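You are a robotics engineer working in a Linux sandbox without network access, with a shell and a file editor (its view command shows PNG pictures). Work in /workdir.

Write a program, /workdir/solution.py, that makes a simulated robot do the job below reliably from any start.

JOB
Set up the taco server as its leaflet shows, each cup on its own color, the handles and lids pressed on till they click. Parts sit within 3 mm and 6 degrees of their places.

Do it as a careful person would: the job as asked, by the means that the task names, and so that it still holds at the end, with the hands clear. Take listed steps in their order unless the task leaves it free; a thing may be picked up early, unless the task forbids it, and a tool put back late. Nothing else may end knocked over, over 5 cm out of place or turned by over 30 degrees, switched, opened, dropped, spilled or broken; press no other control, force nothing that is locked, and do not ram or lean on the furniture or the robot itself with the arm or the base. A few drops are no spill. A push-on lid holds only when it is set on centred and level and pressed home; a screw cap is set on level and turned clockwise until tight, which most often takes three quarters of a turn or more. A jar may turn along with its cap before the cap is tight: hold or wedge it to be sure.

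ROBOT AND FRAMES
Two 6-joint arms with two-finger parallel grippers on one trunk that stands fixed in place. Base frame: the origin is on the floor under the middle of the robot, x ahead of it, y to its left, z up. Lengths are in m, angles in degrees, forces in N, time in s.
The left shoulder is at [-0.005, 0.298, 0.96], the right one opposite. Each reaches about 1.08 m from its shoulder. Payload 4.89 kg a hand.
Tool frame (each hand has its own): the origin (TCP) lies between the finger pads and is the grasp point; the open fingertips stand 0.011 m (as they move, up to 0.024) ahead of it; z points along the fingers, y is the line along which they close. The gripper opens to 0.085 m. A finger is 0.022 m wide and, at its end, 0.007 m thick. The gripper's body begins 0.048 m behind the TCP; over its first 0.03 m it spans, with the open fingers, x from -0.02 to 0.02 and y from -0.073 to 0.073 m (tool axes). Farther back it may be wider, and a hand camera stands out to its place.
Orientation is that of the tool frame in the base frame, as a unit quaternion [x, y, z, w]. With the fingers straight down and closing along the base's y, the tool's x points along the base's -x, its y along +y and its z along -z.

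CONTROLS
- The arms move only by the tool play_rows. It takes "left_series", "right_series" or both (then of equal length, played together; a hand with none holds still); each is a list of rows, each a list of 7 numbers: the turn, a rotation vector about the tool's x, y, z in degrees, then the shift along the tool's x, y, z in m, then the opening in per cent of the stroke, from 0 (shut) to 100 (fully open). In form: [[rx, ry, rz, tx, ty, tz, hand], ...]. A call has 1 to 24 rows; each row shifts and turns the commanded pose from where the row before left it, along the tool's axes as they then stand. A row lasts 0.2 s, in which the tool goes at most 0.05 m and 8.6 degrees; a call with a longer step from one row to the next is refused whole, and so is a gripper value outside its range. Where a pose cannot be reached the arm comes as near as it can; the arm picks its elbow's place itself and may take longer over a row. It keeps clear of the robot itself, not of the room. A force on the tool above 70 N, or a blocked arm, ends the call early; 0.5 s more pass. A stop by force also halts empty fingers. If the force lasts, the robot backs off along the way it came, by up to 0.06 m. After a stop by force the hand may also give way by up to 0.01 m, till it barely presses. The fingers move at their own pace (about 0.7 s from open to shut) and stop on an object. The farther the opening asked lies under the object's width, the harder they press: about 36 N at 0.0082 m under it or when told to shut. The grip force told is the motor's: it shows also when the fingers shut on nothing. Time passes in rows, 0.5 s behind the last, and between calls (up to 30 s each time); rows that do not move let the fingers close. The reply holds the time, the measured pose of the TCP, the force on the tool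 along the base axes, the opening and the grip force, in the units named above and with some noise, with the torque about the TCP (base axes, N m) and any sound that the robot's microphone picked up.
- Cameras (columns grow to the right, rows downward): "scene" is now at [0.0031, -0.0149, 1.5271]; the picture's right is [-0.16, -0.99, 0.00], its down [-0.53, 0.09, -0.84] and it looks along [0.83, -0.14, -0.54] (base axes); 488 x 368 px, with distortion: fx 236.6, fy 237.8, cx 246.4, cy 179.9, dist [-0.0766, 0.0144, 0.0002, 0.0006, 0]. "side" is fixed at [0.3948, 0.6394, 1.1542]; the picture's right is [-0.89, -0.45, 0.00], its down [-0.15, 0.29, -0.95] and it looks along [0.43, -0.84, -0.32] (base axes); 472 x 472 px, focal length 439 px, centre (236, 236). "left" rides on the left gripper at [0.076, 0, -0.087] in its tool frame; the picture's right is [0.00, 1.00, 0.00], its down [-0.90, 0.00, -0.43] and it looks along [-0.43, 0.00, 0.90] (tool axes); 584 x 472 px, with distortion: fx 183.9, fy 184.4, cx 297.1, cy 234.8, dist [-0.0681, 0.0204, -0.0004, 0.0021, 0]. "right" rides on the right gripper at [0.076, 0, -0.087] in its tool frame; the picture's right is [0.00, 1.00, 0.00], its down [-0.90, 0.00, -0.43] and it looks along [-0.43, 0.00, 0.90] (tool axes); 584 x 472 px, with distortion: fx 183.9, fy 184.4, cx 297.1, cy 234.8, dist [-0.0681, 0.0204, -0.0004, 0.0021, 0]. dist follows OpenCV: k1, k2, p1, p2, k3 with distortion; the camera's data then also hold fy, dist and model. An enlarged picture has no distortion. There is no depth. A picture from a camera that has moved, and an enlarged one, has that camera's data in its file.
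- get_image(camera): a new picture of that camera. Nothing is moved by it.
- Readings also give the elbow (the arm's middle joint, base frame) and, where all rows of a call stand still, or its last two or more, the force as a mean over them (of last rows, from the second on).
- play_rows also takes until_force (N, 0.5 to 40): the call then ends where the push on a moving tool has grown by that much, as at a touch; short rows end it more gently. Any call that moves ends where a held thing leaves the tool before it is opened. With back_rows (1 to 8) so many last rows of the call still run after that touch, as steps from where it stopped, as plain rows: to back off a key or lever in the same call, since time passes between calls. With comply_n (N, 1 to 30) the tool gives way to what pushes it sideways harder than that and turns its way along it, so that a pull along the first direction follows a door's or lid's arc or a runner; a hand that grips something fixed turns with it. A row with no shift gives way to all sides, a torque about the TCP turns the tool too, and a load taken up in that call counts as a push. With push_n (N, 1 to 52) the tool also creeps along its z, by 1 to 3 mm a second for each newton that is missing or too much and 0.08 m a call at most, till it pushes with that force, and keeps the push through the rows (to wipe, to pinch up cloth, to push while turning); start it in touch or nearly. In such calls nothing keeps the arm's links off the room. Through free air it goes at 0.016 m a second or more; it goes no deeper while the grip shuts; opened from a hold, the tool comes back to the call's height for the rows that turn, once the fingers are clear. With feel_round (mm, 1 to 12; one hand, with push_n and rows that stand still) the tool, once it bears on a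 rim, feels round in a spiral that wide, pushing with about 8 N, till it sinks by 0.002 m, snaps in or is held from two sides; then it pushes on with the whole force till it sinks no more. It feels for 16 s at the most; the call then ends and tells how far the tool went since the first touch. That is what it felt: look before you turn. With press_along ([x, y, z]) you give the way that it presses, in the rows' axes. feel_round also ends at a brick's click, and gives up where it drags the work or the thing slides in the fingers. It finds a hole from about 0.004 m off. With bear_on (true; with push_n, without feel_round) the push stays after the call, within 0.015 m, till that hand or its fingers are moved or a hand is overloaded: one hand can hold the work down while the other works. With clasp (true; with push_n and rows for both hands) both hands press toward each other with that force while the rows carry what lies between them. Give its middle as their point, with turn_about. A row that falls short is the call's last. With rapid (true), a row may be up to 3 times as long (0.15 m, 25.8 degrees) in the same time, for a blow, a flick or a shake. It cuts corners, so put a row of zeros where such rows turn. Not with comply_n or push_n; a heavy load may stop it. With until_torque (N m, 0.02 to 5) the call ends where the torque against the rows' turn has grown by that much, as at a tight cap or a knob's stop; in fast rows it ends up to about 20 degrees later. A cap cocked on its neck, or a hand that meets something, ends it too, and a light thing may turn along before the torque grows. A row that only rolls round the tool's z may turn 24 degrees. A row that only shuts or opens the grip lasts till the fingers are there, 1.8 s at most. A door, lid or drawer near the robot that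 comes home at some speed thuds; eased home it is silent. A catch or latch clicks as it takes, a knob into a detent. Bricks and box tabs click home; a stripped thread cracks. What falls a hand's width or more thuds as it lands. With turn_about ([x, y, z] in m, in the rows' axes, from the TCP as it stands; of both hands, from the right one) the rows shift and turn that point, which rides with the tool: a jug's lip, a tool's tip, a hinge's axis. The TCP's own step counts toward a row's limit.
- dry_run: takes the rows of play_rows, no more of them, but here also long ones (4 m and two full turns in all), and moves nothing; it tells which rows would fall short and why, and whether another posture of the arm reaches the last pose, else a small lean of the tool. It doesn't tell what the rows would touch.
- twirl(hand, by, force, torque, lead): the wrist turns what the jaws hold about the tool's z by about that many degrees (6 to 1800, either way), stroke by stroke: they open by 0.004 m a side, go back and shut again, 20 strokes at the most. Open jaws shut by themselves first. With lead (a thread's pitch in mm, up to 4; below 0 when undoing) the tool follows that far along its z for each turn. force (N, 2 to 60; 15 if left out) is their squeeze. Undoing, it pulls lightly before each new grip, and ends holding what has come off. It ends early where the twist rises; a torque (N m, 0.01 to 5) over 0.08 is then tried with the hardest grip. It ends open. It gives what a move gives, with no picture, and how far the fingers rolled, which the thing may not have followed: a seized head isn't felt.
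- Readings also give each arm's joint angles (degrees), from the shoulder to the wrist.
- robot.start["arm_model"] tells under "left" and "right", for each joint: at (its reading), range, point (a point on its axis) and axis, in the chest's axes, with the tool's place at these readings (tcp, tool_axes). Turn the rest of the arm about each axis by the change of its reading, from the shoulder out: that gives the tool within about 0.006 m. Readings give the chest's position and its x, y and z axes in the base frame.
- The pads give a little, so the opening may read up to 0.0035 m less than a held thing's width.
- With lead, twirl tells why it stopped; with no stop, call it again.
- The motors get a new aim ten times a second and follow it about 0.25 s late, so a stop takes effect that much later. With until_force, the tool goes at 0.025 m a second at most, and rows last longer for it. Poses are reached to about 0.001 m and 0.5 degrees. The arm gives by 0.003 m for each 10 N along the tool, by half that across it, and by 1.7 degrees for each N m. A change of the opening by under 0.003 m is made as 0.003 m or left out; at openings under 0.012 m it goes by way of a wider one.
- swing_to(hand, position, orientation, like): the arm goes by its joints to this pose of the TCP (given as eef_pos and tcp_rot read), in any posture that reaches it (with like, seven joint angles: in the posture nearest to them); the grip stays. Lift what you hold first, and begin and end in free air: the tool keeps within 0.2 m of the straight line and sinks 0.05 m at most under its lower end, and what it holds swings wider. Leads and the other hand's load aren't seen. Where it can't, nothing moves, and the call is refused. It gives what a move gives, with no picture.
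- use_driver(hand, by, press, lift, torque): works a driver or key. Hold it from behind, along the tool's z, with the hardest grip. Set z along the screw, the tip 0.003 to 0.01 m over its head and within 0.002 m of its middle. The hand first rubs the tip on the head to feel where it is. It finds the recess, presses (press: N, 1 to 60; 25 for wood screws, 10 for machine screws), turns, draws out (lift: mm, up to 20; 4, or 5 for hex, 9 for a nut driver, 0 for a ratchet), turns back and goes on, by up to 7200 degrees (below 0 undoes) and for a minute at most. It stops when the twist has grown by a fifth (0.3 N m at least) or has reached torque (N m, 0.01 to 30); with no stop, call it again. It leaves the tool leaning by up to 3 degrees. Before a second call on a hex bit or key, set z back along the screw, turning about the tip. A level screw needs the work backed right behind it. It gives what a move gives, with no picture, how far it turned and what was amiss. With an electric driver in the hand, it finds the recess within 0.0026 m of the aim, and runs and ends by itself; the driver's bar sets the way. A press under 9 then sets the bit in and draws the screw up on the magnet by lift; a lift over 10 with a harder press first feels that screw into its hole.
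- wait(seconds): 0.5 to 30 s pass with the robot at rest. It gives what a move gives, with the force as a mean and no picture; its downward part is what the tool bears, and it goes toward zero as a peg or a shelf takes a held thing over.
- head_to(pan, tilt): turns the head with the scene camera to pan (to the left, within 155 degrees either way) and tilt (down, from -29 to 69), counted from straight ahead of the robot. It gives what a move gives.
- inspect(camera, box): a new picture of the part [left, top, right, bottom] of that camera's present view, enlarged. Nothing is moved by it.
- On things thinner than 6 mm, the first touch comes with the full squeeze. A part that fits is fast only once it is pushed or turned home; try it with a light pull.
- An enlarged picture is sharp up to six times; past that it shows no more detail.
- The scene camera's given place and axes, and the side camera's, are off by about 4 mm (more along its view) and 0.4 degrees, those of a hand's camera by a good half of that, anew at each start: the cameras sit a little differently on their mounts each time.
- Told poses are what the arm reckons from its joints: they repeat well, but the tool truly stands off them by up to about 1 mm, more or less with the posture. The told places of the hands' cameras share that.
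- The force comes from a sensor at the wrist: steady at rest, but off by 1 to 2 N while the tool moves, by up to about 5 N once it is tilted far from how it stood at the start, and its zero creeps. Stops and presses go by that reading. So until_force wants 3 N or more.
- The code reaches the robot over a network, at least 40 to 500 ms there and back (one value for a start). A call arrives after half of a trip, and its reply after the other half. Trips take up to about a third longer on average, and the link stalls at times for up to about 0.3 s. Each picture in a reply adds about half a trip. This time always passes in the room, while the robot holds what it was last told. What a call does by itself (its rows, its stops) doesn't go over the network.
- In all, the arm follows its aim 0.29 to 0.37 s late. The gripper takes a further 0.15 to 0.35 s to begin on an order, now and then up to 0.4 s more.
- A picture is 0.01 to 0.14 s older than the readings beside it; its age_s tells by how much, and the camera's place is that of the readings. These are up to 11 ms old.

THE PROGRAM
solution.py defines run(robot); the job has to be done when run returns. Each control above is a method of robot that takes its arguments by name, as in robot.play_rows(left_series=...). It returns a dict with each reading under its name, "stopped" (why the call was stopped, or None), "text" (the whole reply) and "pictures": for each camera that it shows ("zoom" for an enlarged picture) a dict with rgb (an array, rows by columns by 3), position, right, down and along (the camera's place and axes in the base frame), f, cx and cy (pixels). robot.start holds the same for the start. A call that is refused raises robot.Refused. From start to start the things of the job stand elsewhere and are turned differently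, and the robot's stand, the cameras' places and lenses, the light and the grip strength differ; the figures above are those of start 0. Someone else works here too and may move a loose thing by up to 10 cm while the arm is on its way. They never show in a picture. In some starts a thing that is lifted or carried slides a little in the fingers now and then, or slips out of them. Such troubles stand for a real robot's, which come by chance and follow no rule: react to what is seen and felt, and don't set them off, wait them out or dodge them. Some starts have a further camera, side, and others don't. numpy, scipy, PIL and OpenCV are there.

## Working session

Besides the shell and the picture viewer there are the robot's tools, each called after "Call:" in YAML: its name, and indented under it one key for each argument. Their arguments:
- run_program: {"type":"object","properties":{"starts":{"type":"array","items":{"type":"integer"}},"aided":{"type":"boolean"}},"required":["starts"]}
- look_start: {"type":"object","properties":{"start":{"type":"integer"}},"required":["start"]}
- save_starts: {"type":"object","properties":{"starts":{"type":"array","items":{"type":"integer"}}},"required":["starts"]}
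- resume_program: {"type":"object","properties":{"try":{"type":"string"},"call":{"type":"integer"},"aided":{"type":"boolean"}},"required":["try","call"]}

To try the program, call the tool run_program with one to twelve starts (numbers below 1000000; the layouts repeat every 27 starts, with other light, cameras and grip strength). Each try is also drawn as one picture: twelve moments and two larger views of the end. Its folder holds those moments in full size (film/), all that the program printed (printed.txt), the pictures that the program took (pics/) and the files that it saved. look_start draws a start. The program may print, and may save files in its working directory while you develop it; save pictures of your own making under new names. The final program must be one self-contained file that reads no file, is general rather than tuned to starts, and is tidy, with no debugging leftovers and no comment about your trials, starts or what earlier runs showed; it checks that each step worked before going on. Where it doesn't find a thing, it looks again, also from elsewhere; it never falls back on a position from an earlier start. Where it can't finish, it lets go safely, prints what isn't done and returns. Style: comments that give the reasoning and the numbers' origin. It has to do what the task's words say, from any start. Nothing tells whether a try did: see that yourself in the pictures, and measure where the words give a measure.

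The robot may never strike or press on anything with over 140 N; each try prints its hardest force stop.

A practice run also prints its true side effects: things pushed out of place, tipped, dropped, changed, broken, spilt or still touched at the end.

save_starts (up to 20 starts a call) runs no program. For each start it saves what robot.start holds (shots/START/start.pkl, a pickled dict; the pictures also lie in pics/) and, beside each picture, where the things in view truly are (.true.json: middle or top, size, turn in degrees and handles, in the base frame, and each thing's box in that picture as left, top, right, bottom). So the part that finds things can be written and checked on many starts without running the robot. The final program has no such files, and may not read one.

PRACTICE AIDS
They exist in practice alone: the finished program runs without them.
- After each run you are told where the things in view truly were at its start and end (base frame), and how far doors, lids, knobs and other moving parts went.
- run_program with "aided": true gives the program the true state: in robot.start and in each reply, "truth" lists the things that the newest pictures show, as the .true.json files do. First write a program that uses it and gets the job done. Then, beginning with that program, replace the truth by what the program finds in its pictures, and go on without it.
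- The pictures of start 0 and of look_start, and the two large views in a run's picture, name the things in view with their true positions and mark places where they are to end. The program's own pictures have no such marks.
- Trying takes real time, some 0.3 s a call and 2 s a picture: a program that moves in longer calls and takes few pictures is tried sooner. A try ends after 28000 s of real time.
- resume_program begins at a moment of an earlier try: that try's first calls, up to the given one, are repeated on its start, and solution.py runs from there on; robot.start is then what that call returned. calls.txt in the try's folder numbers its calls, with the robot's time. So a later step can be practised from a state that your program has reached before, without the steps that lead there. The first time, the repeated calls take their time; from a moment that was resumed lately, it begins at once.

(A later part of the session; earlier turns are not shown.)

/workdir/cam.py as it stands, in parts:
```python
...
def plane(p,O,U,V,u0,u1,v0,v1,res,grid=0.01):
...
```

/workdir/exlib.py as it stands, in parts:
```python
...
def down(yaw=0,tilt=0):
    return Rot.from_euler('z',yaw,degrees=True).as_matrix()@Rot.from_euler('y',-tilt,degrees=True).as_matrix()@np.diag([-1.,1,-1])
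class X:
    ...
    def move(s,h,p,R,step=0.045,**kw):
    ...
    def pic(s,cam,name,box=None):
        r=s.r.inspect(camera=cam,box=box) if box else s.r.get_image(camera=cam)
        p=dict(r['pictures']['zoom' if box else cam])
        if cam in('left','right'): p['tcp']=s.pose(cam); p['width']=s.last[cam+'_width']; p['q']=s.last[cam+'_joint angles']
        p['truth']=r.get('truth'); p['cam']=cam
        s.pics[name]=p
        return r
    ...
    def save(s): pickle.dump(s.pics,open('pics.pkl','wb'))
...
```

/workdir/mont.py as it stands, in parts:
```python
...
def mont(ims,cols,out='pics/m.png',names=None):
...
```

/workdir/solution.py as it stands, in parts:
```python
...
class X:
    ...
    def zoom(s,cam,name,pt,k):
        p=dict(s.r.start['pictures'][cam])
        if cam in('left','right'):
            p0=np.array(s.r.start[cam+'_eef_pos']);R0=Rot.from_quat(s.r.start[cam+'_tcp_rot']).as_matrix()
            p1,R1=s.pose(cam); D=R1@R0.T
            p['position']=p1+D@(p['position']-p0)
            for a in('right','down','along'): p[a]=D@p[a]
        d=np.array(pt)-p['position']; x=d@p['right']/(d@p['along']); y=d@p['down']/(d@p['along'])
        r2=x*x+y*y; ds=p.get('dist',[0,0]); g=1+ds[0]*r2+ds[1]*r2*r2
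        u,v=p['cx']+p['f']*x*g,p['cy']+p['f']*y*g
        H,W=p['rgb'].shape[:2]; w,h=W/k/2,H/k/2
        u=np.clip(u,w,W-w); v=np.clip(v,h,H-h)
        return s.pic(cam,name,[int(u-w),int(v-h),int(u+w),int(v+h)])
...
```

```bash
cd /workdir; cat exlib.py > solution.py; cat >> solution.py <<'E'
def run(robot):
    x=X(robot)
    import builtins
    log=[]
    def g(*v,h='right'):
        x.grip[h]=float(v[-1])
        x.last=r=robot.play_rows(**{h+'_series':[[0,0,0,0,0,0,float(u)] for u in v]}); return round(r[h+'_width']*1000,1)
    x.move('left',[0.5,0.3,1.05],down())
    R=down(-2,20)
    p=np.array([0.909,0.0175,0.793])-0.022*R[:,2]
    x.move('right',[0.7,-0.75,1.0],down())
    free={}
    for c in np.arange(40.75,37.6,-0.25):
        g(50); free[c]=g(c)
        x.pic('right',f'c{c}',[248,225,346,304])
    x.grip['right']=50
    x.move('right',p-0.1*R[:,2],R)
    x.move('right',p-0.03*R[:,2],R)
    x.move('right',p,R,step=0.01,until_force=4)
    for c in free:
        w=g(c); f=x.last['right_gripper_force']
        if 'heard' in x.last: log.append((float(c),free[c],w,'BROKE')); break
        x.move('right',p+[0,0,0.005],R)
        w2=x.last['right_width']; f2=x.last['right_gripper_force']
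        t=robot.get_image(camera='scene')['truth']
        log.append((float(c),free[c],w,f,w2,f2,[u['centre'][2] for u in t if u['name']=='taco shell' and abs(u['centre'][1]-0.018)<0.02]))
        x.move('right',p,R)
        g(50)
    x.save()
    print(' '*2000)
    for l in log: print(*l)
E
```

```text
(no output)
```

Call:
run_program:
  starts: [31,58,85]
  aided: true

```text
start 31: the program ran to its end; ended at 120 s after 100 calls; force stops 0; side effects: taco shell1 broken; picture: runs/009_start31/film.png
truly, at the start (base frame, m): taco server base middle [0.733, -0.266, 0.75], turned -87.0 degrees; rack divider middle [0.706, 0.071, 0.77], turned -75.0 degrees; rack divider middle [0.716, 0.037, 0.77], turned -75.0 degrees; rack divider middle [0.725, 0.002, 0.77], turned -75.0 degrees; rack divider middle [0.734, -0.033, 0.77], turned -75.0 degrees; taco shell middle [0.911, 0.072, 0.775], turned -92.0 degrees; taco shell middle [0.909, 0.018, 0.775], turned -92.0 degrees; taco shell middle [0.906, -0.036, 0.775], turned -92.0 degrees; tie rod middle [0.891, -0.297, 0.766], turned 179.0 degrees; guacamole cup middle [0.725, -0.569, 0.759], turned 124.0 degrees; dip spoon middle [0.93, -0.357, 0.79], turned -91.0 degrees; salsa cup middle [0.93, -0.527, 0.759], turned -121.0 degrees; dip spoon middle [0.929, -0.392, 0.79], turned -91.0 degrees; sour cream cup middle [0.821, -0.487, 0.759], turned 11.0 degrees; dip spoon middle [0.928, -0.427, 0.79], turned -91.0 degrees; carrying handle middle [0.933, -0.182, 0.771], turned -1.0 degrees
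truly, at the end (base frame, m): taco server base middle [0.733, -0.266, 0.75], turned -87.0 degrees; rack divider middle [0.706, 0.071, 0.77], turned -75.0 degrees; rack divider middle [0.716, 0.037, 0.77], turned -75.0 degrees; rack divider middle [0.725, 0.002, 0.77], turned -75.0 degrees; rack divider middle [0.734, -0.033, 0.77], turned -75.0 degrees; taco shell middle [0.911, 0.072, 0.775], turned -92.0 degrees; taco shell middle [-2.002, -5.45, -59.972], turned -92.0 degrees; taco shell middle [0.906, -0.036, 0.775], turned -92.0 degrees; tie rod middle [0.891, -0.297, 0.766], turned 179.0 degrees; guacamole cup middle [0.725, -0.569, 0.759], turned 124.0 degrees; dip spoon middle [0.93, -0.357, 0.79], turned -91.0 degrees; salsa cup middle [0.93, -0.527, 0.759], turned -121.0 degrees; dip spoon middle [0.929, -0.392, 0.79], turned -91.0 degrees; sour cream cup middle [0.821, -0.487, 0.759], turned 11.0 degrees; dip spoon middle [0.928, -0.427, 0.79], turned -91.0 degrees; carrying handle middle [0.933, -0.182, 0.771], turned -1.0 degrees
04  0.05] None 116.5 [-0.4, -0.9, 3.6] 0.034 {'stops so far': 1}
                                                                                                                                                                                                                                                                                                                                                                                                                                                                                                                                                                                                                                                                                                                                                                                                                                                                                                                                                                                                                                                                                                                                                                                                                                                                                                                       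                                                                                                                                                                                                                                                                                                                                                                                                                                                                                                                                                                                                                                                                                                                                                         
40.75 34.5 34.5 0.0 0.0345 0.4 [0.776]
40.5 34.5 34.5 0.0 0.0345 0.3 [0.775]
40.25 34.5 34.5 0.0 0.0345 0.1 [0.775]
40.0 34.5 34.5 0.1 0.0345 0.1 [0.776]
39.75 34.5 34.5 0.2 0.0345 0.0 [0.776]
39.5 33.1 34.0 2.1 0.034 1.5 [0.78]
39.25 33.1 34.5 1.2 0.0345 0.4 [0.78]
39.0 33.1 34.0 2.2 0.034 2.5 [0.78]
38.75 33.1 34.0 2.9 0.034 2.1 [0.78]
38.5 32.4 34.0 3.1 0.034 3.1 [0.78]
38.25 32.4 34.0 3.4 0.034 3.0 [0.78]
38.0 32.4 30.8 BROKE

start 58: the program ran to its end; ended at 113 s after 109 calls; force stops 0; side effects: taco shell2 is still touched; picture: runs/009_start58/film.png
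truly, at the start (base frame, m): taco server base middle [0.733, -0.266, 0.75], turned -87.0 degrees; rack divider middle [0.706, 0.072, 0.77], turned -75.0 degrees; rack divider middle [0.715, 0.037, 0.77], turned -75.0 degrees; rack divider middle [0.725, 0.002, 0.77], turned -75.0 degrees; rack divider middle [0.734, -0.033, 0.77], turned -75.0 degrees; taco shell middle [0.911, 0.072, 0.775], turned -92.0 degrees; taco shell middle [0.909, 0.018, 0.775], turned -92.0 degrees; taco shell middle [0.906, -0.036, 0.775], turned -92.0 degrees; tie rod middle [0.891, -0.296, 0.766], turned 179.0 degrees; guacamole cup middle [0.725, -0.568, 0.759], turned 124.0 degrees; dip spoon middle [0.93, -0.357, 0.79], turned -91.0 degrees; salsa cup middle [0.93, -0.527, 0.759], turned -121.0 degrees; dip spoon middle [0.929, -0.392, 0.79], turned -91.0 degrees; sour cream cup middle [0.821, -0.486, 0.759], turned 11.0 degrees; dip spoon middle [0.929, -0.427, 0.79], turned -91.0 degrees; carrying handle middle [0.933, -0.182, 0.771], turned -1.0 degrees
truly, at the end (base frame, m): taco server base middle [0.733, -0.266, 0.75], turned -87.0 degrees; rack divider middle [0.706, 0.072, 0.77], turned -75.0 degrees; rack divider middle [0.715, 0.037, 0.77], turned -75.0 degrees; rack divider middle [0.725, 0.002, 0.77], turned -75.0 degrees; rack divider middle [0.734, -0.033, 0.77], turned -75.0 degrees; taco shell middle [0.911, 0.072, 0.775], turned -92.0 degrees; taco shell middle [0.908, 0.018, 0.775], turned -92.0 degrees; taco shell middle [0.906, -0.036, 0.775], turned -92.0 degrees; tie rod middle [0.891, -0.296, 0.766], turned 179.0 degrees; guacamole cup middle [0.725, -0.568, 0.759], turned 124.0 degrees; dip spoon middle [0.93, -0.357, 0.79], turned -91.0 degrees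; salsa cup middle [0.93, -0.527, 0.759], turned -121.0 degrees; dip spoon middle [0.929, -0.392, 0.79], turned -91.0 degrees; sour cream cup middle [0.821, -0.486, 0.759], turned 11.0 degrees; dip spoon middle [0.929, -0.427, 0.79], turned -91.0 degrees; carrying handle middle [0.933, -0.182, 0.771], turned -1.0 degrees

                                                                                                                                                                                                                                                                                                                                                                                                                                                                                                                                                                                                                                                                                                                                                                                                                                                                                                                                                                                                                                                                                                                                                                                                                                                                                                                                                                                                                                                                                                                                                                                                                                                                                                                                                                                                                                                                                                                                                                                                                                                                                
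40.75 34.3 34.3 0.1 0.0343 0.2 [0.775]
40.5 34.3 34.3 0.1 0.0343 0.1 [0.775]
40.25 34.3 34.3 0.0 0.0343 0.0 [0.775]
40.0 34.3 34.3 0.1 0.0343 0.1 [0.775]
39.75 34.3 34.3 0.1 0.0343 0.0 [0.775]
39.5 33.2 34.1 1.7 0.0341 1.3 [0.781]
39.25 33.2 34.1 1.0 0.0341 0.8 [0.781]
39.0 33.2 34.1 2.8 0.0341 1.8 [0.78]
38.75 33.2 34.1 3.4 0.0341 3.2 [0.781]
38.5 32.3 34.1 3.8 0.0341 4.1 [0.781]
38.25 32.3 34.1 4.2 0.0341 3.8 [0.781]
38.0 32.3 34.1 4.1 0.0341 4.1 [0.78]
37.75 32.3 34.1 4.2 0.0341 4.0 [0.78]

start 85: the program ran to its end; ended at 127 s after 109 calls; force stops 0; side effects: none; picture: runs/009_start85/film.png
truly, at the start (base frame, m): taco server base middle [0.733, -0.266, 0.75], turned -87.0 degrees; rack divider middle [0.706, 0.072, 0.77], turned -75.0 degrees; rack divider middle [0.715, 0.037, 0.77], turned -75.0 degrees; rack divider middle [0.725, 0.002, 0.77], turned -75.0 degrees; rack divider middle [0.734, -0.033, 0.77], turned -75.0 degrees; taco shell middle [0.911, 0.072, 0.775], turned -92.0 degrees; taco shell middle [0.909, 0.018, 0.775], turned -92.0 degrees; taco shell middle [0.906, -0.036, 0.775], turned -92.0 degrees; tie rod middle [0.891, -0.296, 0.766], turned 179.0 degrees; guacamole cup middle [0.725, -0.568, 0.759], turned 124.0 degrees; dip spoon middle [0.93, -0.357, 0.79], turned -91.0 degrees; salsa cup middle [0.93, -0.527, 0.759], turned -121.0 degrees; dip spoon middle [0.929, -0.392, 0.79], turned -91.0 degrees; sour cream cup middle [0.821, -0.486, 0.759], turned 11.0 degrees; dip spoon middle [0.929, -0.427, 0.79], turned -91.0 degrees; carrying handle middle [0.933, -0.182, 0.771], turned -1.0 degrees
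truly, at the end (base frame, m): taco server base middle [0.733, -0.266, 0.75], turned -87.0 degrees; rack divider middle [0.706, 0.072, 0.77], turned -75.0 degrees; rack divider middle [0.715, 0.037, 0.77], turned -75.0 degrees; rack divider middle [0.725, 0.002, 0.77], turned -75.0 degrees; rack divider middle [0.734, -0.033, 0.77], turned -75.0 degrees; taco shell middle [0.911, 0.072, 0.775], turned -92.0 degrees; taco shell middle [0.909, 0.019, 0.775], turned -92.0 degrees; taco shell middle [0.906, -0.036, 0.775], turned -92.0 degrees; tie rod middle [0.891, -0.296, 0.766], turned 179.0 degrees; guacamole cup middle [0.725, -0.568, 0.759], turned 124.0 degrees; dip spoon middle [0.93, -0.357, 0.79], turned -91.0 degrees; salsa cup middle [0.93, -0.527, 0.759], turned -121.0 degrees; dip spoon middle [0.929, -0.392, 0.79], turned -91.0 degrees; sour cream cup middle [0.821, -0.486, 0.759], turned 11.0 degrees; dip spoon middle [0.929, -0.427, 0.79], turned -91.0 degrees; carrying handle middle [0.933, -0.182, 0.771], turned -1.0 degrees
 so far': 1}
                                                                                                                                                                                                                                                                                                                                                                                                                                                                                                                                                                                                                                                                                                                                                                                                                                                                                                                                                                                                                                                                                                                                                                                                                                                                                                                                                                              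                                                                                                                                                                                                                                                                                                                                                                                                                                                                                                                                                                                                                                                                                                  
40.75 34.4 34.4 0.3 0.0344 0.1 [0.777]
40.5 34.4 34.4 0.0 0.0344 0.4 [0.776]
40.25 34.4 34.4 0.1 0.0344 0.0 [0.775]
40.0 34.4 34.4 0.0 0.0344 0.0 [0.775]
39.75 34.4 34.4 0.1 0.0344 0.1 [0.775]
39.5 33.2 34.0 1.9 0.034 1.4 [0.78]
39.25 33.2 34.4 0.7 0.0344 0.8 [0.78]
39.0 33.2 34.0 2.6 0.034 2.4 [0.78]
38.75 33.2 34.0 3.1 0.034 2.5 [0.78]
38.5 32.3 34.0 3.8 0.034 3.9 [0.78]
38.25 32.3 34.0 3.8 0.034 3.8 [0.78]
38.0 32.3 34.0 4.0 0.034 3.5 [0.78]
37.75 32.3 34.0 4.3 0.034 4.1 [0.78]
```

```bash
cd /workdir; python3 -c "
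import pickle,numpy as np
from cam import *; from mont import mont
for s in (31,58,85):
  P=pickle.load(open(f'runs/009_start{s}/pics.pkl','rb'))
  o=[]
  for k,p in P.items():
    t,R=p['tcp']
    im=plane(p,t+R@[0.011,0,0],R[:,1],R[:,2],-0.022,0.022,0.008,0.016,0.00002,grid=0).astype(float).mean(2).mean(0)
    g=np.gradient(cv2.GaussianBlur(im[None],(0,0),5)[0])
    a=np.argmin(g[:500]); b=1700+np.argmax(g[1700:])
    o.append(round((b-a)*0.02,2))
  print(np.array(o))
"; head -20 runs/009_start31/printed.txt | cut -c1-150 | sed -n 3,8p
```

```text
[33.66 33.6  33.66 33.66 33.64 36.1  32.74 28.34 36.1  36.32 36.32 36.32
 36.32]
[39.62 39.56 39.56 39.58 39.56 38.52 38.52 38.52 38.52 37.48 37.44 37.48
 37.46]
[27.04 35.98 28.9  27.26 29.5  36.2  36.2  36.2  36.2  35.2  35.2  35.2
 35.2 ]
move right [0.867 0.019 0.908] err [0.  0.5 0.5] [ 0.06 -0.04 -0.27] None 54.3 [-1.0, -0.7, 2.7] 0.0423 {'stops so far': 1}
move right [0.891 0.018 0.842] err [0.9 0.1 0.9] [ 0.08 -0.04 -0.15] None 55.6 [-0.5, -0.6, 3.1] 0.0423 {'stops so far': 1}
move right [0.901 0.018 0.814] err [ 0.6 -0.2  0.4] [-0.05 -0.04 -0.25] None 57.8 [-1.1, -0.3, 3.3] 0.0423 {'stops so far': 1}
move right [0.901 0.018 0.819] err [ 0.7 -0.2  0.7] [ 0.12 -0.04  0.07] None 60.4 [-0.7, -0.5, 2.9] 0.0345 {'stops so far': 1}
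move right [0.901 0.018 0.814] err [ 0.5 -0.2  0.7] [ 0.12 -0.04  0.07] None 61.9 [-0.4, -0.6, 2.7] 0.0345 {'stops so far': 1}
move right [0.901 0.018 0.819] err [0.6 0.  0.6] [ 0.12 -0.04  0.07] None 65.9 [-0.4, -0.5, 2.3] 0.0345 {'stops so far': 1}
```

```bash
cd /workdir; head -2 runs/009_start31/printed.txt | cut -c1-400; head -2 runs/009_start85/printed.txt | cut -c1-400; grep -v 'play_rows$\|inspect$\|get_image$' runs/009_start31/calls.txt | head -5
```

```text
move left [0.5  0.3  1.05] err [-0.7  0.3  0.3] [ 0.11 -0.11  0.  ] None 2.4 [-1.2, 0.0, 0.6] 0.0851 {}
move right [ 0.7  -0.75  1.  ] err [-31.2  81.8   9.4] [-0.23  0.34 -0.34] stopped in row 10 (right hand): the arm was blocked (forearm on something outside); the commanded pose is now the measured one 6.0 [0.1, -0.5, 0.4] 0.0851 {'the right forearm leant on something, up to 72 N': '', 'stops so far': 1, 'stopped in row 10 (right hand)': 'the arm was blocked (forearm on something outside); the com
move left [0.5  0.3  1.05] err [-0.3  0.4 -0.6] [ 0.23 -0.11  0.  ] None 2.2 [0.1, -0.5, 0.2] 0.0853 {}
move right [ 0.7  -0.75  1.  ] err [-50.8  79.7   2.6] [-0.34  0.34 -0.34] stopped in row 10 (right hand): the arm was blocked; the commanded pose is now the measured one 5.7 [-0.2, -0.3, 1.6] 0.0853 {'the right forearm leant on something, up to 90 N': '', 'stops so far': 1, 'stopped in row 10 (right hand)': 'the arm was blocked; the commanded pose is now the measured one'}
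```

```bash
cd /workdir
python3 -c "
import pickle,numpy as np,cv2
from cam import *; from mont import mont
ims=[]
for s in (0,4,7,11,12,17):
    st=pickle.load(open(f'shots/{s}/start.pkl','rb'))
    ims.append(plane(st['pictures']['scene'],[0,0,0.74],[0,-1,0],[1,0,0],-0.3,1.1,0.5,1.4,0.0025,grid=0.1))
mont(ims,3)
"
```

```text
(no output)
```

View /workdir/pics/m.png

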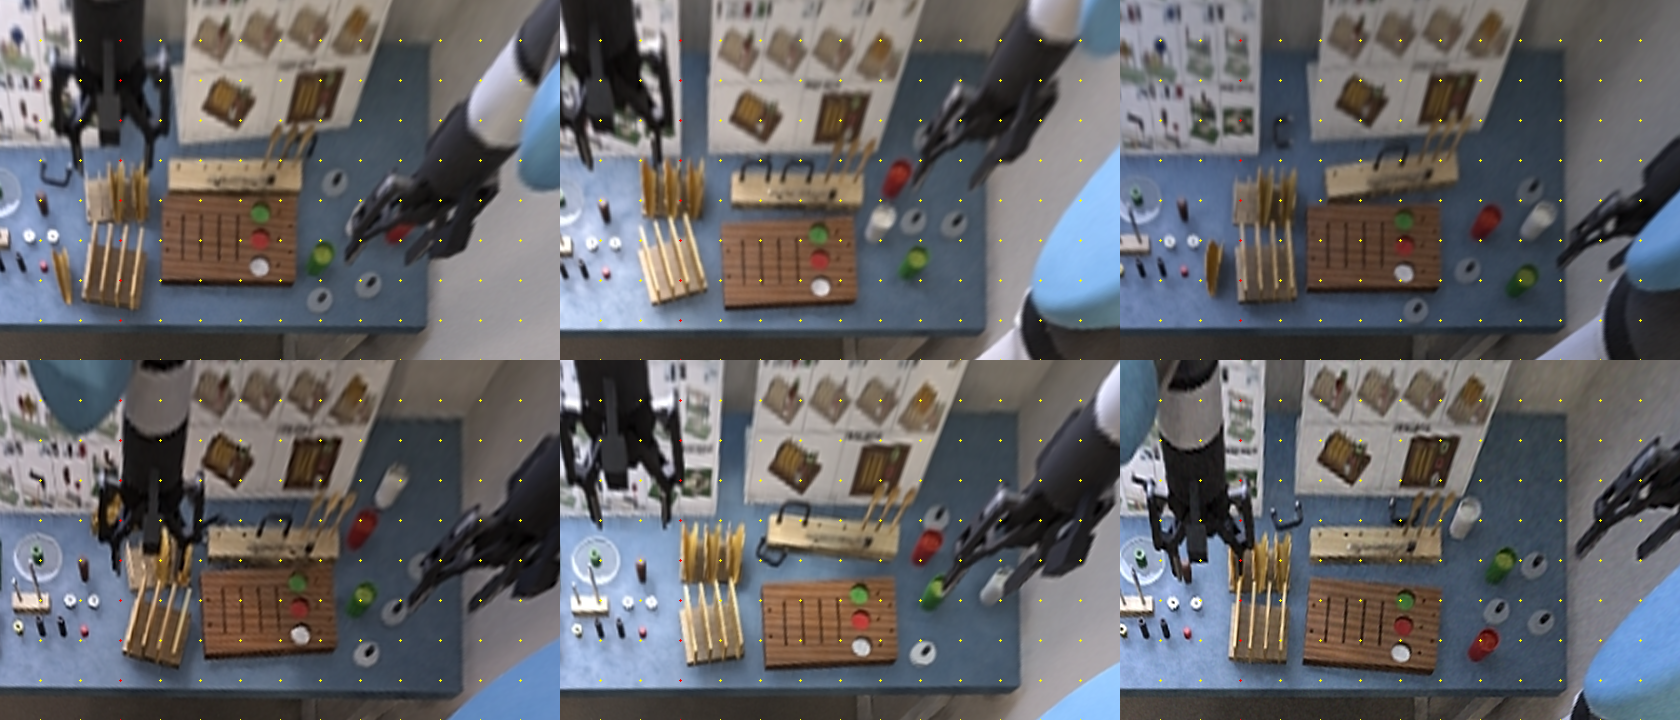

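```bash
mkdir -p /workdir/src; cd /workdir; cat > src/a_head.py <<'E'
"""Set up the taco server as its leaflet shows.

The leaflet's order is kept: four dividers into the slots, the tie rod through
them, two handles, three cups, three lids, three spoons, three shells.

Every part is known by a wire model of its edges. Parts are found by matching
these models to enlarged pictures and measured by fitting them to the edges:
once before the grasp, once in the hand over their place, and once after the
release. Grasps and routes are chosen against a model of the arms and of all
that was seen on the table. Lengths are in metres and angles in degrees, but the
parts' drawings are in millimetres. A pose is a 4 x 4 matrix.
"""
import itertools
from functools import cached_property

import cv2
import numpy as np
from scipy import ndimage
from scipy.optimize import least_squares
from scipy.spatial.transform import Rotation

MM = 0.001


class Setback(Exception):
    """A step did not work out; the caller may look again and retry."""


# --------------------------------------------------------------------------
# Poses
# --------------------------------------------------------------------------

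X, Y, Z = np.eye(3)
# The tool with its fingers down and its camera on the robot's side.
DOWN = np.diag([-1.0, 1.0, -1.0, 1.0])
inv = np.linalg.inv


def norm(v):
    return np.linalg.norm(v, axis=-1)


def unit(v):
    v = np.asarray(v, float)
    return v / np.maximum(norm(v), 1e-12)[..., None]


def dot(a, b):
    return np.einsum('...i,...i->...', a, b)


def shift(v):
    """The pose (or poses) of a shift by v."""
    v = np.asarray(v, float)
    pose = np.tile(np.eye(4), v.shape[:-1] + (1, 1))
    pose[..., :3, 3] = v
    return pose


def turn(axis, degrees=1.0):
    """The pose (or poses) of a turn by the rotation vector axis * degrees."""
    vector = np.asarray(degrees, float)[..., None] * axis
    pose = shift(np.zeros_like(vector))
    matrix = Rotation.from_rotvec(vector.reshape(-1, 3), degrees=True).as_matrix()
    pose[..., :3, :3] = matrix.reshape(vector.shape + (3,))
    return pose


def motion(six):
    """A shift and a rotation vector as one pose."""
    return shift(six[..., :3]) @ turn(six[..., 3:])


def six_of(pose):
    """The inverse of motion."""
    return np.r_[pose[:3, 3], Rotation.from_matrix(pose[:3, :3]).as_rotvec(degrees=True)]


def frame(origin, x, y, z):
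    pose = shift(origin)
    pose[:3, :3] = np.column_stack([x, y, z])
    return pose


def place_of(pose):
    return pose[..., :3, 3]


def moved_to(pose, place):
    """The same orientation at another place."""
    return shift(place - place_of(pose)) @ pose


def carry(pose, points):
    """Points given in the pose's frame, in the frame that the pose is given in."""
    points = np.asarray(points, float)
    origin = place_of(pose) if points.ndim == 1 else pose[..., None, :3, 3]
    return swing(pose, points) + origin


def swing(pose, vectors):
    return vectors @ np.swapaxes(pose[..., :3, :3], -1, -2)


def heading(v):
    return np.degrees(np.arctan2(v[..., 1], v[..., 0]))


def angle_between(a, b):
    return np.degrees(np.arccos(np.clip(dot(unit(a), unit(b)), -1, 1)))


def turn_onto(a, b):
    """The least turn that takes direction a to direction b."""
    return turn(unit(np.cross(a, b)), angle_between(a, b))


def lattice(*axes):
    """Every combination of the values given for each axis, one a row."""
    return np.stack(np.meshgrid(*axes, indexing='ij'), -1).reshape(-1, len(axes)).astype(float)


def span(reach, step):
    """Steps from -reach to reach, with zero among them."""
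    count = int(reach / step + 1e-6)
    return np.arange(-count, count + 1) * step


E
cat > src/b_shapes.py <<'E'
# --------------------------------------------------------------------------
# The kit, in millimetres, as measured on the parts
# --------------------------------------------------------------------------

# The base's frame lies in the middle of its top: x runs toward the cups' end,
# y toward the green well.
BASE_HALF = (162, 100)
BASE_THICK = 20
SLOTS_X = (-112, -68, -24, 20)
WELL_X, WELL_DEPTH = 76, 10
WELLS_Y = {'white': -64, 'red': 0, 'green': 64}
SPOON_X, SPOON_DEPTH = 120, 14
HANDLE_X, HANDLE_LEG = 148, 32
ROD_Y, ROD_Z = 69, 26
ROD_SHAFT, ROD_KNOB = 146, 16
CUP_HEIGHT = 38
LID_SKIRT, LID_TOP, LID_KNOB_TOP = 7, 9, 22
SHELL_HEIGHT = 55


class Shape:
    """The wire model of a part.

    Each edge sample has a centre, a tangent and a radius: it stands for one side
    of a tube's outline, or, with radius 0, for a sharp edge. A sharp edge shows
    if one of its two faces does, or, if it is 'faint', only against the
    background. 'darker' tells on which side of it the picture is darker, if any.
    """

    def __init__(self, name):
        self.name = name
        self.samples = []
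        self.patches = []  # (colour, points that have it)
        self.solids = []   # (low corner, high corner) of boxes that fill the part
        self.alike = [np.eye(4)]  # turns that leave the part as it is
        self.round_about = None   # the index of its axis, if it is round

    def edge(self, path, radius=0.0, faces=(0, 0), faint=False, darker=0):
        path = np.asarray(path, float)
        middle = (path[1:] + path[:-1]) / 2
        faces = [np.broadcast_to(face, middle.shape) for face in faces]
        traits = np.broadcast_to([radius * MM, faint, darker], middle.shape)
        self.samples.append(np.hstack([middle * MM, unit(np.diff(path, axis=0)), *faces, traits]))

    def tube(self, path, radius, dark=False):
        for side in (1, -1):
            self.edge(path, side * radius, darker=-side * dark)

    def ring(self, centre, radius, count, axis=Z, hole=False, taper=0.0, **traits):
        """The rim of a round face that looks along axis, or of a hole in such a face."""
        path = circle(centre, radius, count, axis)
        outward = unit(path[1:] + path[:-1] - 2 * np.asarray(centre))
        self.edge(path, faces=(axis, axis if hole else outward + taper * axis), **traits)

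    def block(self, low, high, counts):
        """The twelve edges of a box, with so many samples along each axis."""
        for along in range(3):
            a, b = (along + 1) % 3, (along + 2) % 3
            for side_a, side_b in itertools.product((-1, 1), repeat=2):
                ends = np.array([low, high], float)
                ends[:, a] = (high if side_a > 0 else low)[a]
                ends[:, b] = (high if side_b > 0 else low)[b]
                self.edge(line(*ends, counts[along]),
                          faces=(side_a * np.eye(3)[a], side_b * np.eye(3)[b]))

    def patch(self, colour, points):
        self.patches.append((colour, np.asarray(points, float).reshape(-1, 3) * MM))

    def solid(self, low, high):
        self.solids.append(np.array([low, high], float) * MM)

    @cached_property
    def wire(self):
        return np.vstack(self.samples)

    @cached_property
    def bounds(self):
        corners = np.vstack(self.solids)
        return np.array([corners.min(0), corners.max(0)])

    @cached_property
    def middle(self):
        return self.bounds.mean(0)

    @cached_property
    def radius(self):
        return norm(self.wire[:, :3] - self.middle).max()


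def line(start, end, count):
    return np.linspace(start, end, count + 1)


def circle(centre, radius, count, axis=Z):
    first = np.roll(np.abs(axis), 1) * radius
    return centre + swing(turn(axis, np.linspace(0, 360, count + 1)), first)


def base_shape():
    shape = Shape('base')
    low, high = (-BASE_HALF[0], -BASE_HALF[1], -BASE_THICK), (*BASE_HALF, 0)
    shape.block(low, high, (24, 16, 1))
    shape.solid(low, high)
    for x in SLOTS_X:
        corners = [(x + 3.2, -55, 0), (x + 3.2, 55, 0), (x - 3.2, 55, 0), (x - 3.2, -55, 0)]
        for i, count in enumerate((9, 1, 9, 1)):
            shape.edge(line(corners[i], corners[(i + 1) % 4], count), darker=1)
    for colour in ('red', 'green', 'white'):
        y = WELLS_Y[colour]
        shape.ring((WELL_X, y, 0), 24.5, 16, hole=True)
        shape.ring((SPOON_X, y, 0), 4.3, 8, hole=True, darker=1)
        shape.patch(colour, circle((WELL_X, y, -WELL_DEPTH / 2), 13, 6)[1:])
    for x, y in lattice((-HANDLE_X, HANDLE_X), (-HANDLE_LEG, HANDLE_LEG)):
        shape.ring((x, y, 0), 4.1, 8, hole=True, darker=1)
    return shape


def divider_shape():
    """The origin lies where the plate stands on the base; the hole is at +y."""
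    shape = Shape('divider')
    shape.block((-3, -78, 0), (3, 78, 42), (3, 20, 8))
    shape.solid((-3, -78, 0), (3, 78, 42))
    shape.solid((-3, -55, -10), (3, 55, 0))
    for side in (1, -1):
        shape.ring((3 * side, ROD_Y, ROD_Z), 3.8, 10, side * X, hole=True)
    shape.patch('wood', [(0, y, 41) for y in (0, 72, -72, 25, -25, 50, -50)])
    return shape


def rod_shape():
    """The origin lies where the shaft leaves the knob; the tip points along -x."""
    shape = Shape('tie rod')
    shape.round_about = 0
    shape.tube(line((3 - ROD_SHAFT, 0, 0), (-6, 0, 0), 22), 3)
    shape.tube(line((1, 0, 0), (ROD_KNOB - 1, 0, 0), 6), 8, dark=True)
    shape.ring((ROD_KNOB, 0, 0), 7.7, 20, X, faint=True)
    shape.ring((0, 0, 0), 7.9, 20, -X, faint=True)
    shape.solid((-ROD_SHAFT, -3, -3), (0, 3, 3))
    shape.solid((0, -8, -8), (ROD_KNOB, 8, 8))
    shape.patch('black', [(9, 0, 0), (9, 4, 0), (9, -4, 0), (13, 0, 0), (5, 0, 0)])
    return shape


def handle_shape():
    """The origin lies between the collars' undersides; the bar runs along y."""
    shape = Shape('handle')
    shape.alike.append(turn(Z, 180))
    shape.tube(line((0, -20, 35), (0, 20, 35), 8), 4.8, dark=True)
    shape.solid((-5, -34, 30), (5, 34, 40))
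    shape.patch('black', (0, 0, 35))
    bend = np.radians(np.linspace(0, 90, 5))
    for side in (1, -1):
        y = side * HANDLE_LEG
        shape.tube(line((0, y, 6), (0, y, 23), 4), 4.8, dark=True)
        shape.tube(np.c_[0 * bend, side * (20 + 12 * np.cos(bend)), 23 + 12 * np.sin(bend)],
                   4.8, dark=True)
        shape.tube(line((0, y, -10), (0, y, -2), 2), 4)
        shape.ring((0, y, 0), 7.5, 12, -Z, faint=True)
        shape.solid((-5, y - 5, 3), (5, y + 5, 35))
        shape.solid((-7, y - 7, 0), (7, y + 7, 3))
        shape.solid((-4, y - 4, -11.5), (4, y + 4, 0))
        shape.patch('black', [(0, y, 4), (0, y, 18), (0, side * 28, 31), (0, side * 15, 35)])
    return shape


def cup_shape(colour):
    shape = Shape(colour + ' cup')
    shape.round_about = 2
    shape.ring((0, 0, CUP_HEIGHT), 27, 36)
    shape.ring((0, 0, CUP_HEIGHT), 24, 18, hole=True)
    shape.ring((0, 0, 1), 23.6, 28, -Z, taper=0.2)
    shape.tube(line((0, 0, 28), (0, 0, 37), 2), 27)
    shape.solid((-24, -24, 0), (24, 24, CUP_HEIGHT))
    shape.patch(colour, [(0, 0, 35), *circle((0, 0, 36), 19, 8)[1:]])
    return shape


def lid_shape():
    shape = Shape('lid')
    shape.round_about = 2
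    shape.ring((0, 0, LID_TOP), 29, 32, faint=True)
    shape.ring((0, 0, 0), 29, 32, -Z, faint=True)
    shape.ring((0, 0, LID_KNOB_TOP), 8.3, 20, faint=True, darker=1)
    shape.ring((0, 0, LID_TOP), 8.5, 20, -Z, faint=True, darker=-1)
    shape.tube(line((0, 0, LID_TOP + 1), (0, 0, LID_KNOB_TOP - 1), 3), 8.5, dark=True)
    shape.solid((-25, -25, 0), (25, 25, LID_TOP))
    shape.solid((-8, -8, LID_TOP), (8, 8, LID_KNOB_TOP))
    shape.patch('black', [(0, 0, 16), *circle((0, 0, 16), 5, 4)[1:]])
    return shape


def spoon_shape():
    """The origin lies at the stem's end; the bowl is hollow toward -y."""
    shape = Shape('spoon')
    shape.tube(line((0, 0, 2), (0, 0, 60), 14), 4)
    shape.ring((0, 0, 0.5), 3.7, 8, -Z, faint=True)
    around = np.radians(np.linspace(-60, 240, 25))
    shape.edge(np.c_[11 * np.cos(around), 0 * around, 78 + 15 * np.sin(around)])
    shape.solid((-4, -4, 0), (4, 4, 64))
    shape.solid((-11, -3, 64), (11, 3, 93))
    shape.patch('wood', [(0, 0, 78), (7, 0, 78), (-7, 0, 78), (0, 0, 88), (0, 0, 55), (0, 0, 30)])
    return shape


def shell_rim(count):
    """A disc of radius 61, folded round a radius of 11 till its walls lean out by 6 degrees."""
    around = np.linspace(0, 2 * np.pi, count + 1)
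    across = 60 * np.sin(around)
    bend = np.minimum(np.abs(across) / 11, np.radians(84))
    wall = np.abs(across) - 11 * bend
    return np.c_[np.sign(across) * (11 * np.sin(bend) + wall * np.cos(bend)), 60 * np.cos(around),
                 1 + 11 * (1 - np.cos(bend)) + wall * np.sin(bend)]


def shell_shape():
    """The origin lies under the middle of the fold, which runs along y."""
    shape = Shape('shell')
    shape.alike.append(turn(Z, 180))
    shape.tube(shell_rim(64), 1)
    shape.solid((-12, -60, 0), (12, 60, 25))
    shape.solid((-16, -45, 25), (16, 45, 44))
    shape.solid((-17, -25, 44), (17, 25, SHELL_HEIGHT))
    shape.patch('corn', [(0, 0, 25), (0, 50, 10), (0, -50, 10), (11, 0, 42), (-11, 0, 42),
                         (0, 28, 20), (0, -28, 20)])
    return shape


BASE, DIVIDER, ROD, HANDLE = base_shape(), divider_shape(), rod_shape(), handle_shape()
LID, SPOON, SHELL = lid_shape(), spoon_shape(), shell_shape()
CUPS = {colour: cup_shape(colour) for colour in WELLS_Y}


E
cat > src/c_vision.py <<'E'
# --------------------------------------------------------------------------
# Pictures, and fitting wire models to them
# --------------------------------------------------------------------------

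def camera_pose(picture):
    pose = frame(picture['position'], picture['right'], picture['down'], picture['along'])
    return motion(six_of(pose))


def behind_boxes(eye, points, pose, boxes, margin=0.0):
    """Which points are hidden from the eye by boxes given in the pose's frame?"""
    back = inv(pose)
    eye = carry(back, eye)
    rays = (carry(back, points) - eye)[:, None] + 1e-12
    boxes = np.asarray(boxes)
    near, far = (boxes[:, 0] - margin - eye) / rays, (boxes[:, 1] + margin - eye) / rays
    enter, leave = np.minimum(near, far).max(-1), np.maximum(near, far).min(-1)
    return ((enter < leave) & (enter < 1) & (leave > 0)).any(-1)


class View:
    """An enlarged picture (it has no distortion) and its camera's pose."""

    DIRECTIONS = 16

    def __init__(self, picture, pose, screens=()):
        self.rgb = np.asarray(picture['rgb'], np.float32)
        self.f = picture['f']
        # Array indices count from the first pixel's middle, cx and cy from its corner.
        self.centre = np.array([picture['cx'], picture['cy']]) - 0.5
        self.size = np.array(self.rgb.shape[1::-1])
        self.pose = pose
        self.screens = list(screens)  # (pose, boxes) of the robot's own parts

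    @property
    def eye(self):
        return place_of(self.pose)

    def pixels(self, points):
        return self.flatten(carry(inv(self.pose), points))

    def flatten(self, local):
        return self.centre + self.f * local[..., :2] / np.maximum(local[..., 2:], 1e-6)

    def contains(self, pixels):
        return ((pixels > 2) & (pixels < self.size - 3)).all(-1)

    def index(self, pixels):
        whole = np.rint(np.clip(pixels, 0, self.size - 1)).astype(int)
        return whole[..., 1], whole[..., 0]

    def hides(self, points, screens=()):
        hidden = np.zeros(len(points), bool)
        for pose, boxes in self.screens:
            hidden |= behind_boxes(self.eye, points, pose, boxes, 1 * MM)
        for pose, boxes in screens:
            hidden |= behind_boxes(self.eye, points, pose, boxes, -0.5 * MM)
        return hidden

    @cached_property
    def clear(self):
        """The pixels that the robot does not cover."""
        mask = np.ones(self.rgb.shape[:2], np.uint8)
        for pose, boxes in self.screens:
            for low, high in boxes:
                local = carry(inv(self.pose) @ pose, lattice(*zip(low - MM, high + MM)))
                if local[:, 2].max() > 0.01:
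                    local[:, 2] = np.maximum(local[:, 2], 0.01)
                    cv2.fillConvexPoly(mask, cv2.convexHull(self.flatten(local).astype(np.int32)), 0)
        return mask > 0

    def shows(self, pixels):
        return self.contains(pixels) & self.clear[self.index(pixels)]

    @cached_property
    def slopes(self):
        """The colour gradient across and down the picture, in levels a pixel."""
        smooth = cv2.GaussianBlur(self.rgb, (0, 0), 0.7)
        return [cv2.Sobel(smooth, cv2.CV_32F, *order) / 8 for order in ((1, 0), (0, 1))]

    @cached_property
    def least_edge(self):
        """The gradient that stands out from this picture's grain and from the wood's figure."""
        grain = np.median(np.hypot(*map(norm, self.slopes))[::3, ::3])
        return max(2.2 * grain, 0.03 * np.median(self.rgb[::3, ::3].max(-1)))

    @cached_property
    def edge_distance(self):
        """For each direction of the gradient, every pixel's distance from such an edge."""
        across, down = self.slopes
        edges = cv2.Canny((16 * across).astype(np.int16), (16 * down).astype(np.int16),
                          10 * self.least_edge, 18 * self.least_edge, L2gradient=True) > 0
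        angle = 0.5 * np.arctan2(2 * dot(across, down), dot(across, across) - dot(down, down))
        angle += np.pi * (across.sum(-1) * np.cos(angle) + down.sum(-1) * np.sin(angle) < 0)
        sector = 2 * np.pi / self.DIRECTIONS
        maps = []
        for k in range(self.DIRECTIONS):
            others = np.ones(edges.shape, np.uint8)
            others[edges] = np.cos(angle[edges] - k * sector) < np.cos(sector)
            maps.append(cv2.distanceTransform(others, cv2.DIST_L2, 3).clip(0, 255).astype(np.uint8))
        return np.array(maps)

    @cached_property
    def colours(self):
        """Masks of the kit's colours, wide enough to hold under any cast of the light."""
        red, green, blue = cv2.GaussianBlur(self.rgb, (0, 0), 1.0).transpose(2, 0, 1) + 4
        value = np.maximum(np.maximum(red, green), blue)
        warmth = (red - blue) / (red + blue)
        table = (warmth < -0.09) & (blue > green) & (green > red)
        level = np.median(value[table]) if table.mean() > 0.03 else np.median(value)
        return {
            'table': table & (value > 0.45 * level),
            'black': (value < 0.75 * level) & (np.abs(warmth) < 0.2),
            'white': (red > 0.7 * level) & (np.abs(warmth) < 0.13),
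            'red': (red > 1.6 * green) & (green - blue < 0.3 * (red - green)),
            'green': (green > 0.95 * red) & (green > 1.25 * blue),
            'wood': (warmth > 0.04) & (green > 0.62 * red) & (green > blue) & (green < 1.05 * red),
            'corn': (warmth > 0.2) & (green > 0.55 * red) & (green - blue > 0.7 * (red - green)),
        }

    def edges_near(self, pixels, normals, darker, reach):
        """Search along each normal. Gives the offsets of edges, and how sure each is (0 to 1)."""
        steps = np.arange(-reach - 1, reach + 2)
        grid = (pixels[:, None] + steps[:, None] * normals[:, None]).astype(np.float32)
        across, down = [cv2.remap(slope, grid, None, cv2.INTER_CUBIC) for slope in self.slopes]
        cos, sin = normals.T[..., None, None]
        along = across * cos + down * sin
        strength, askew = norm(along), norm(down * cos - across * sin)
        # Sharpening leaves weak echoes beside a strong edge.
        rival = ndimage.maximum_filter1d(strength, 7, axis=1) + 1e-6
        sure = strength ** 4 / (strength ** 4 + self.least_edge ** 4)
        sure *= np.minimum(2 * strength / rival, 1) ** 2 * (askew < 0.6 * strength)
        sure *= along.sum(-1) * darker[:, None] <= 0
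        before, here, after = strength[:, :-2], strength[:, 1:-1], strength[:, 2:]
        peak = (here > before) & (here >= after)
        between = 0.5 * (after - before) / np.maximum(2 * here - before - after, 1e-6)
        return steps[1:-1] + between * peak, sure[:, 1:-1] * peak


def outline(wire, local):
    """A wire model as a camera sees it, for its pose (or poses) in the camera's frame.

    Gives the edge points, the normals of the planes through the eye that touch
    the part there, and whether each sample faces the camera.
    """
    centre, tangent = carry(local, wire[:, :3]), swing(local, wire[:, 3:6])
    side = np.cross(tangent, unit(centre))
    first, second = [dot(swing(local, wire[:, i:i + 3]), centre) <= 0 for i in (6, 9)]
    facing = (first | second) & ~(first & second & (wire[:, 13] > 0)) & (norm(side) > 0.3)
    side = unit(side)
    return centre + wire[:, 12:13] * side, side, facing


class Trace:
    """The edges that one view shows near a wire model at a given pose."""

    def __init__(self, shape, pose, view, reach, screens=()):
        local = inv(view.pose) @ pose
        points, side, shown = outline(shape.wire, local)
        pixels = view.flatten(points)
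        shown &= view.contains(pixels)
        world = carry(view.pose, points)
        # The boxes are square where the part is round: only their cores hide its own edges.
        cores = [box.mean(0) + (box - box.mean(0)) * 0.68 for box in shape.solids]
        shown &= ~view.hides(world, screens) & ~behind_boxes(view.eye, world, pose, cores)
        self.view, self.shown = view, shown
        self.points = carry(inv(local), points[shown])
        self.pixels, self.normals = pixels[shown], unit(side[shown, :2])
        self.scale = view.f / max(carry(local, shape.middle)[2], 0.05)  # pixels a metre
        self.offsets = self.sure = np.zeros((0, 1))
        if shown.any():
            self.offsets, self.sure = view.edges_near(
                self.pixels, self.normals, shape.wire[shown, 14], int(reach * self.scale) + 3)

    def displacement(self, pose):
        """How far each sample moves along its normal, in pixels, with the part at pose."""
        return dot(self.view.pixels(carry(pose, self.points)) - self.pixels, self.normals)

    def pull(self, now, blur):
        """The edge that draws each sample, its weight, and how well the sample sits on it.

        An edge counts less the farther off it lies; blur (m) sets how fast.
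        """
        spread = max(blur * self.scale, 0.8)
        votes = self.sure * np.exp(-0.5 * ((self.offsets - now[:, None]) / spread) ** 2)
        total = votes.sum(1)
        goal = (votes * self.offsets).sum(1) / np.maximum(total, 1e-9)
        return goal, np.sqrt(total / (total + 0.25)) / spread, votes.max(1)


class Fit:
    """A wire model's pose, fitted to the edges in some views.

    slack holds six tolerances (three shifts, three turns) about the expected pose,
    along the given axes; a tiny one keeps that motion out of the fit. The edges
    draw the model first from afar (reach), then only from close by.
    """

    FINE = 0.4 * MM

    def __init__(self, shape, pose, views, slack, axes=None, reach=3 * MM, screens=(),
                 expected=None):
        expected = pose if expected is None else expected
        pivot = shift(carry(expected, shape.middle)) if axes is None else axes
        rest, slack = inv(pivot) @ expected, np.asarray(slack, float)
        six = six_of(inv(pivot) @ pose @ inv(rest))
        probes = np.vstack([np.zeros(6), np.diag([1e-5] * 3 + [1e-2] * 3)])
        for blur in [*np.geomspace(reach, self.FINE, 4), self.FINE]:
            traces = [Trace(shape, pose, view, 2.5 * blur, screens) for view in views]
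            for _ in range(4):
                # Neighbouring samples err alike, so the expectation weighs three times.
                rows, gaps = [np.diag(3 / slack)], [-3 * six / slack]
                poses = pivot @ motion(six + probes) @ rest
                for trace in traces:
                    moved = trace.displacement(poses)
                    goal, weight, _ = trace.pull(moved[0], blur)
                    rows.append((moved[1:] - moved[0]).T / probes.sum(0) * weight[:, None])
                    gaps.append((goal - moved[0]) * weight)
                six = six + np.linalg.lstsq(np.vstack(rows), np.concatenate(gaps), rcond=None)[0]
            pose = pivot @ motion(six) @ rest
        self.shape, self.pose, self.traces = shape, pose, traces
        self.hits = [trace.pull(trace.displacement(pose), 1.5 * self.FINE)[2] for trace in traces]
        self.seen = sum(map(len, self.hits))
        # The share of the visible samples that lie on an edge; a handful proves nothing.
        self.score = sum(map(np.sum, self.hits)) / max(self.seen, 20)


def mount_error(views, base):
    """How a hand's camera truly sits, from its views of the base in several postures.

    Only the true mount puts the base at one and the same place in all of them.
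    Gives the correction to the camera's told pose, and the base's pose.
    """
    fits = [Fit(BASE, base, [view], [0.01] * 3 + [2] * 3, reach=5 * MM) for view in views]
    fits = [fit for fit in fits if fit.score > 0.5]
    if len(fits) < len(views) - 1:
        raise Setback('the base is not clear in the pictures')
    pulls = [fit.traces[0].pull(fit.traces[0].displacement(fit.pose), Fit.FINE) for fit in fits]

    def misfit(values):
        error, pose = motion(values[:6]), base @ motion(values[6:])
        gaps = [values[:6] / ([3 * MM] * 3 + [0.3] * 3), pose[2, :2] / 2e-4]
        for fit, (goal, weight, _) in zip(fits, pulls):
            told = fit.traces[0].view.pose
            gaps.append((fit.traces[0].displacement(told @ inv(told @ error) @ pose) - goal) * weight / 3)
        return np.concatenate(gaps)

    values = least_squares(misfit, np.zeros(12), x_scale=([MM] * 3 + [0.2] * 3) * 2).x
    return motion(values[:6]), base @ motion(values[6:])


E
cat > build.py <<'E'
import glob,sys
s=''.join(open(f).read() for f in sorted(glob.glob('/workdir/src/[a-y]_*.py')))
open('/workdir/lib.py','w').write(s)
if len(sys.argv)>1:
    extra=''.join('\n\n'+open(f).read() for f in sys.argv[1:] if f!='final')
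    open('/workdir/solution.py','w').write(s.rstrip()+'\n'+extra)
E
cat > viz.py <<'E'
def overlay(view,fits,k=1):
    im=cv2.resize(view.rgb.astype(np.uint8),None,fx=k,fy=k,interpolation=cv2.INTER_CUBIC)
    for fit in fits:
        for tr,h in zip(fit.traces,fit.hits):
            if tr.view is view:
                for p,q in zip((view.pixels(carry(fit.pose,tr.points))+0.5)*k-0.5,h):
                    cv2.circle(im,(int(p[0]*16),int(p[1]*16)),16,(0,255,0) if q>0.5 else (255,0,255),-1,cv2.LINE_AA,4)
    return im
E
python3 build.py; cat > t1.py <<'E'
from lib import *; import pickle,time; from mont import mont
exec(open('viz.py').read())
np.set_printoptions(precision=2,suppress=True,linewidth=150)
P=pickle.load(open('runs/004_start4/pics.pkl','rb'))
V={k:View(p,camera_pose(p)) for k,p in P.items()}
B=shift([0.733,-0.266,0.76])@turn(Z,-87)
ks=['base','base_a','base_b','base90','base-90']
t=time.time();E,B=mount_error([V[k] for k in ks],B);print(time.time()-t)
S=[1e3]*3+[1]*3
print(six_of(E)*S,six_of(B)*S)
for k,v in V.items():
    if P[k]['cam']=='right': v.pose=v.pose@E
free=[.01]*3+[5]*3
for k in ks:
    f=Fit(BASE,B,[V[k]],free); print(k,f.score,six_of(inv(B)@f.pose)*S)
F=[Fit(BASE,B,[V['base_b']],free)]
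for sh,p,vs in [(DIVIDER,shift([0.734,-0.033,0.754])@turn(Z,-75),['div']),(ROD,shift([0.890,-0.361,0.766])@turn(Z,-91),['rod','base90']),
  (HANDLE,shift([0.932,-0.277,0.757])@turn(Z,-1),['rod','base90']),(SPOON,shift([0.93,-0.357,0.743])@turn(Z,-91),['spoons','base-90']),
  (CUPS['green'],shift([0.725,-0.568,0.74]),['cups']),(LID,shift([0.846,-0.579,0.74]),['cups']),(SHELL,shift([0.909,0.018,0.748])@turn(Z,-92),['divtop'])]:
    t=time.time();f=Fit(sh,p,[V[k] for k in vs],free);F.append(f);print(sh.name,round(f.score,2),f.seen,six_of(f.pose)*S,round(time.time()-t,2))
mont([overlay(V[k],F) for k in ['base_b','div','rod','spoons','cups','divtop']],3)
pickle.dump(E,open('E4.pkl','wb'))
E
python3 t1.py
```

```text
0.19549107551574707
[-0.69 -0.87 -0.26  0.08 -0.17 -0.15] [ 735.2  -265.23  759.97   -0.     -0.    -87.07]
base 0.8912954897321494 [-0.32 -0.16 -0.23  0.18 -0.12  0.  ]
base_a 0.9609781276862511 [ 0.04  0.1  -0.23  0.09  0.02  0.06]
base_b 0.8530143384933979 [ 0.05 -0.17  0.3   0.11 -0.04  0.05]
base90 0.8237320855002473 [-0.21 -0.26  0.03  0.63 -0.17 -0.  ]
base-90 0.9232747136801994 [ 0.06  0.14 -0.23  0.1   0.19  0.03]
divider 0.81 92 [734.82 -29.27 753.83   2.19   1.22 -75.23] 0.03
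tie rod 0.64 149 [ 892.   -359.83  765.73    0.6     0.47  -90.7 ] 0.03
handle 0.78 87 [ 933.82 -280.51  757.54   -0.15   -1.71   -0.88] 0.01
spoon 0.61 91 [ 929.29 -353.44  741.91    0.63    2.17  -91.86] 0.03
green cup 0.97 54 [ 727.07 -568.48  741.26    0.35    0.21   -0.  ] 0.03
lid 0.94 52 [ 846.67 -580.02  736.52   -0.69    0.8     0.  ] 0.01
shell 0.56 108 [909.97  18.76 754.62  -0.7   -1.53 -92.08] 0.03
```

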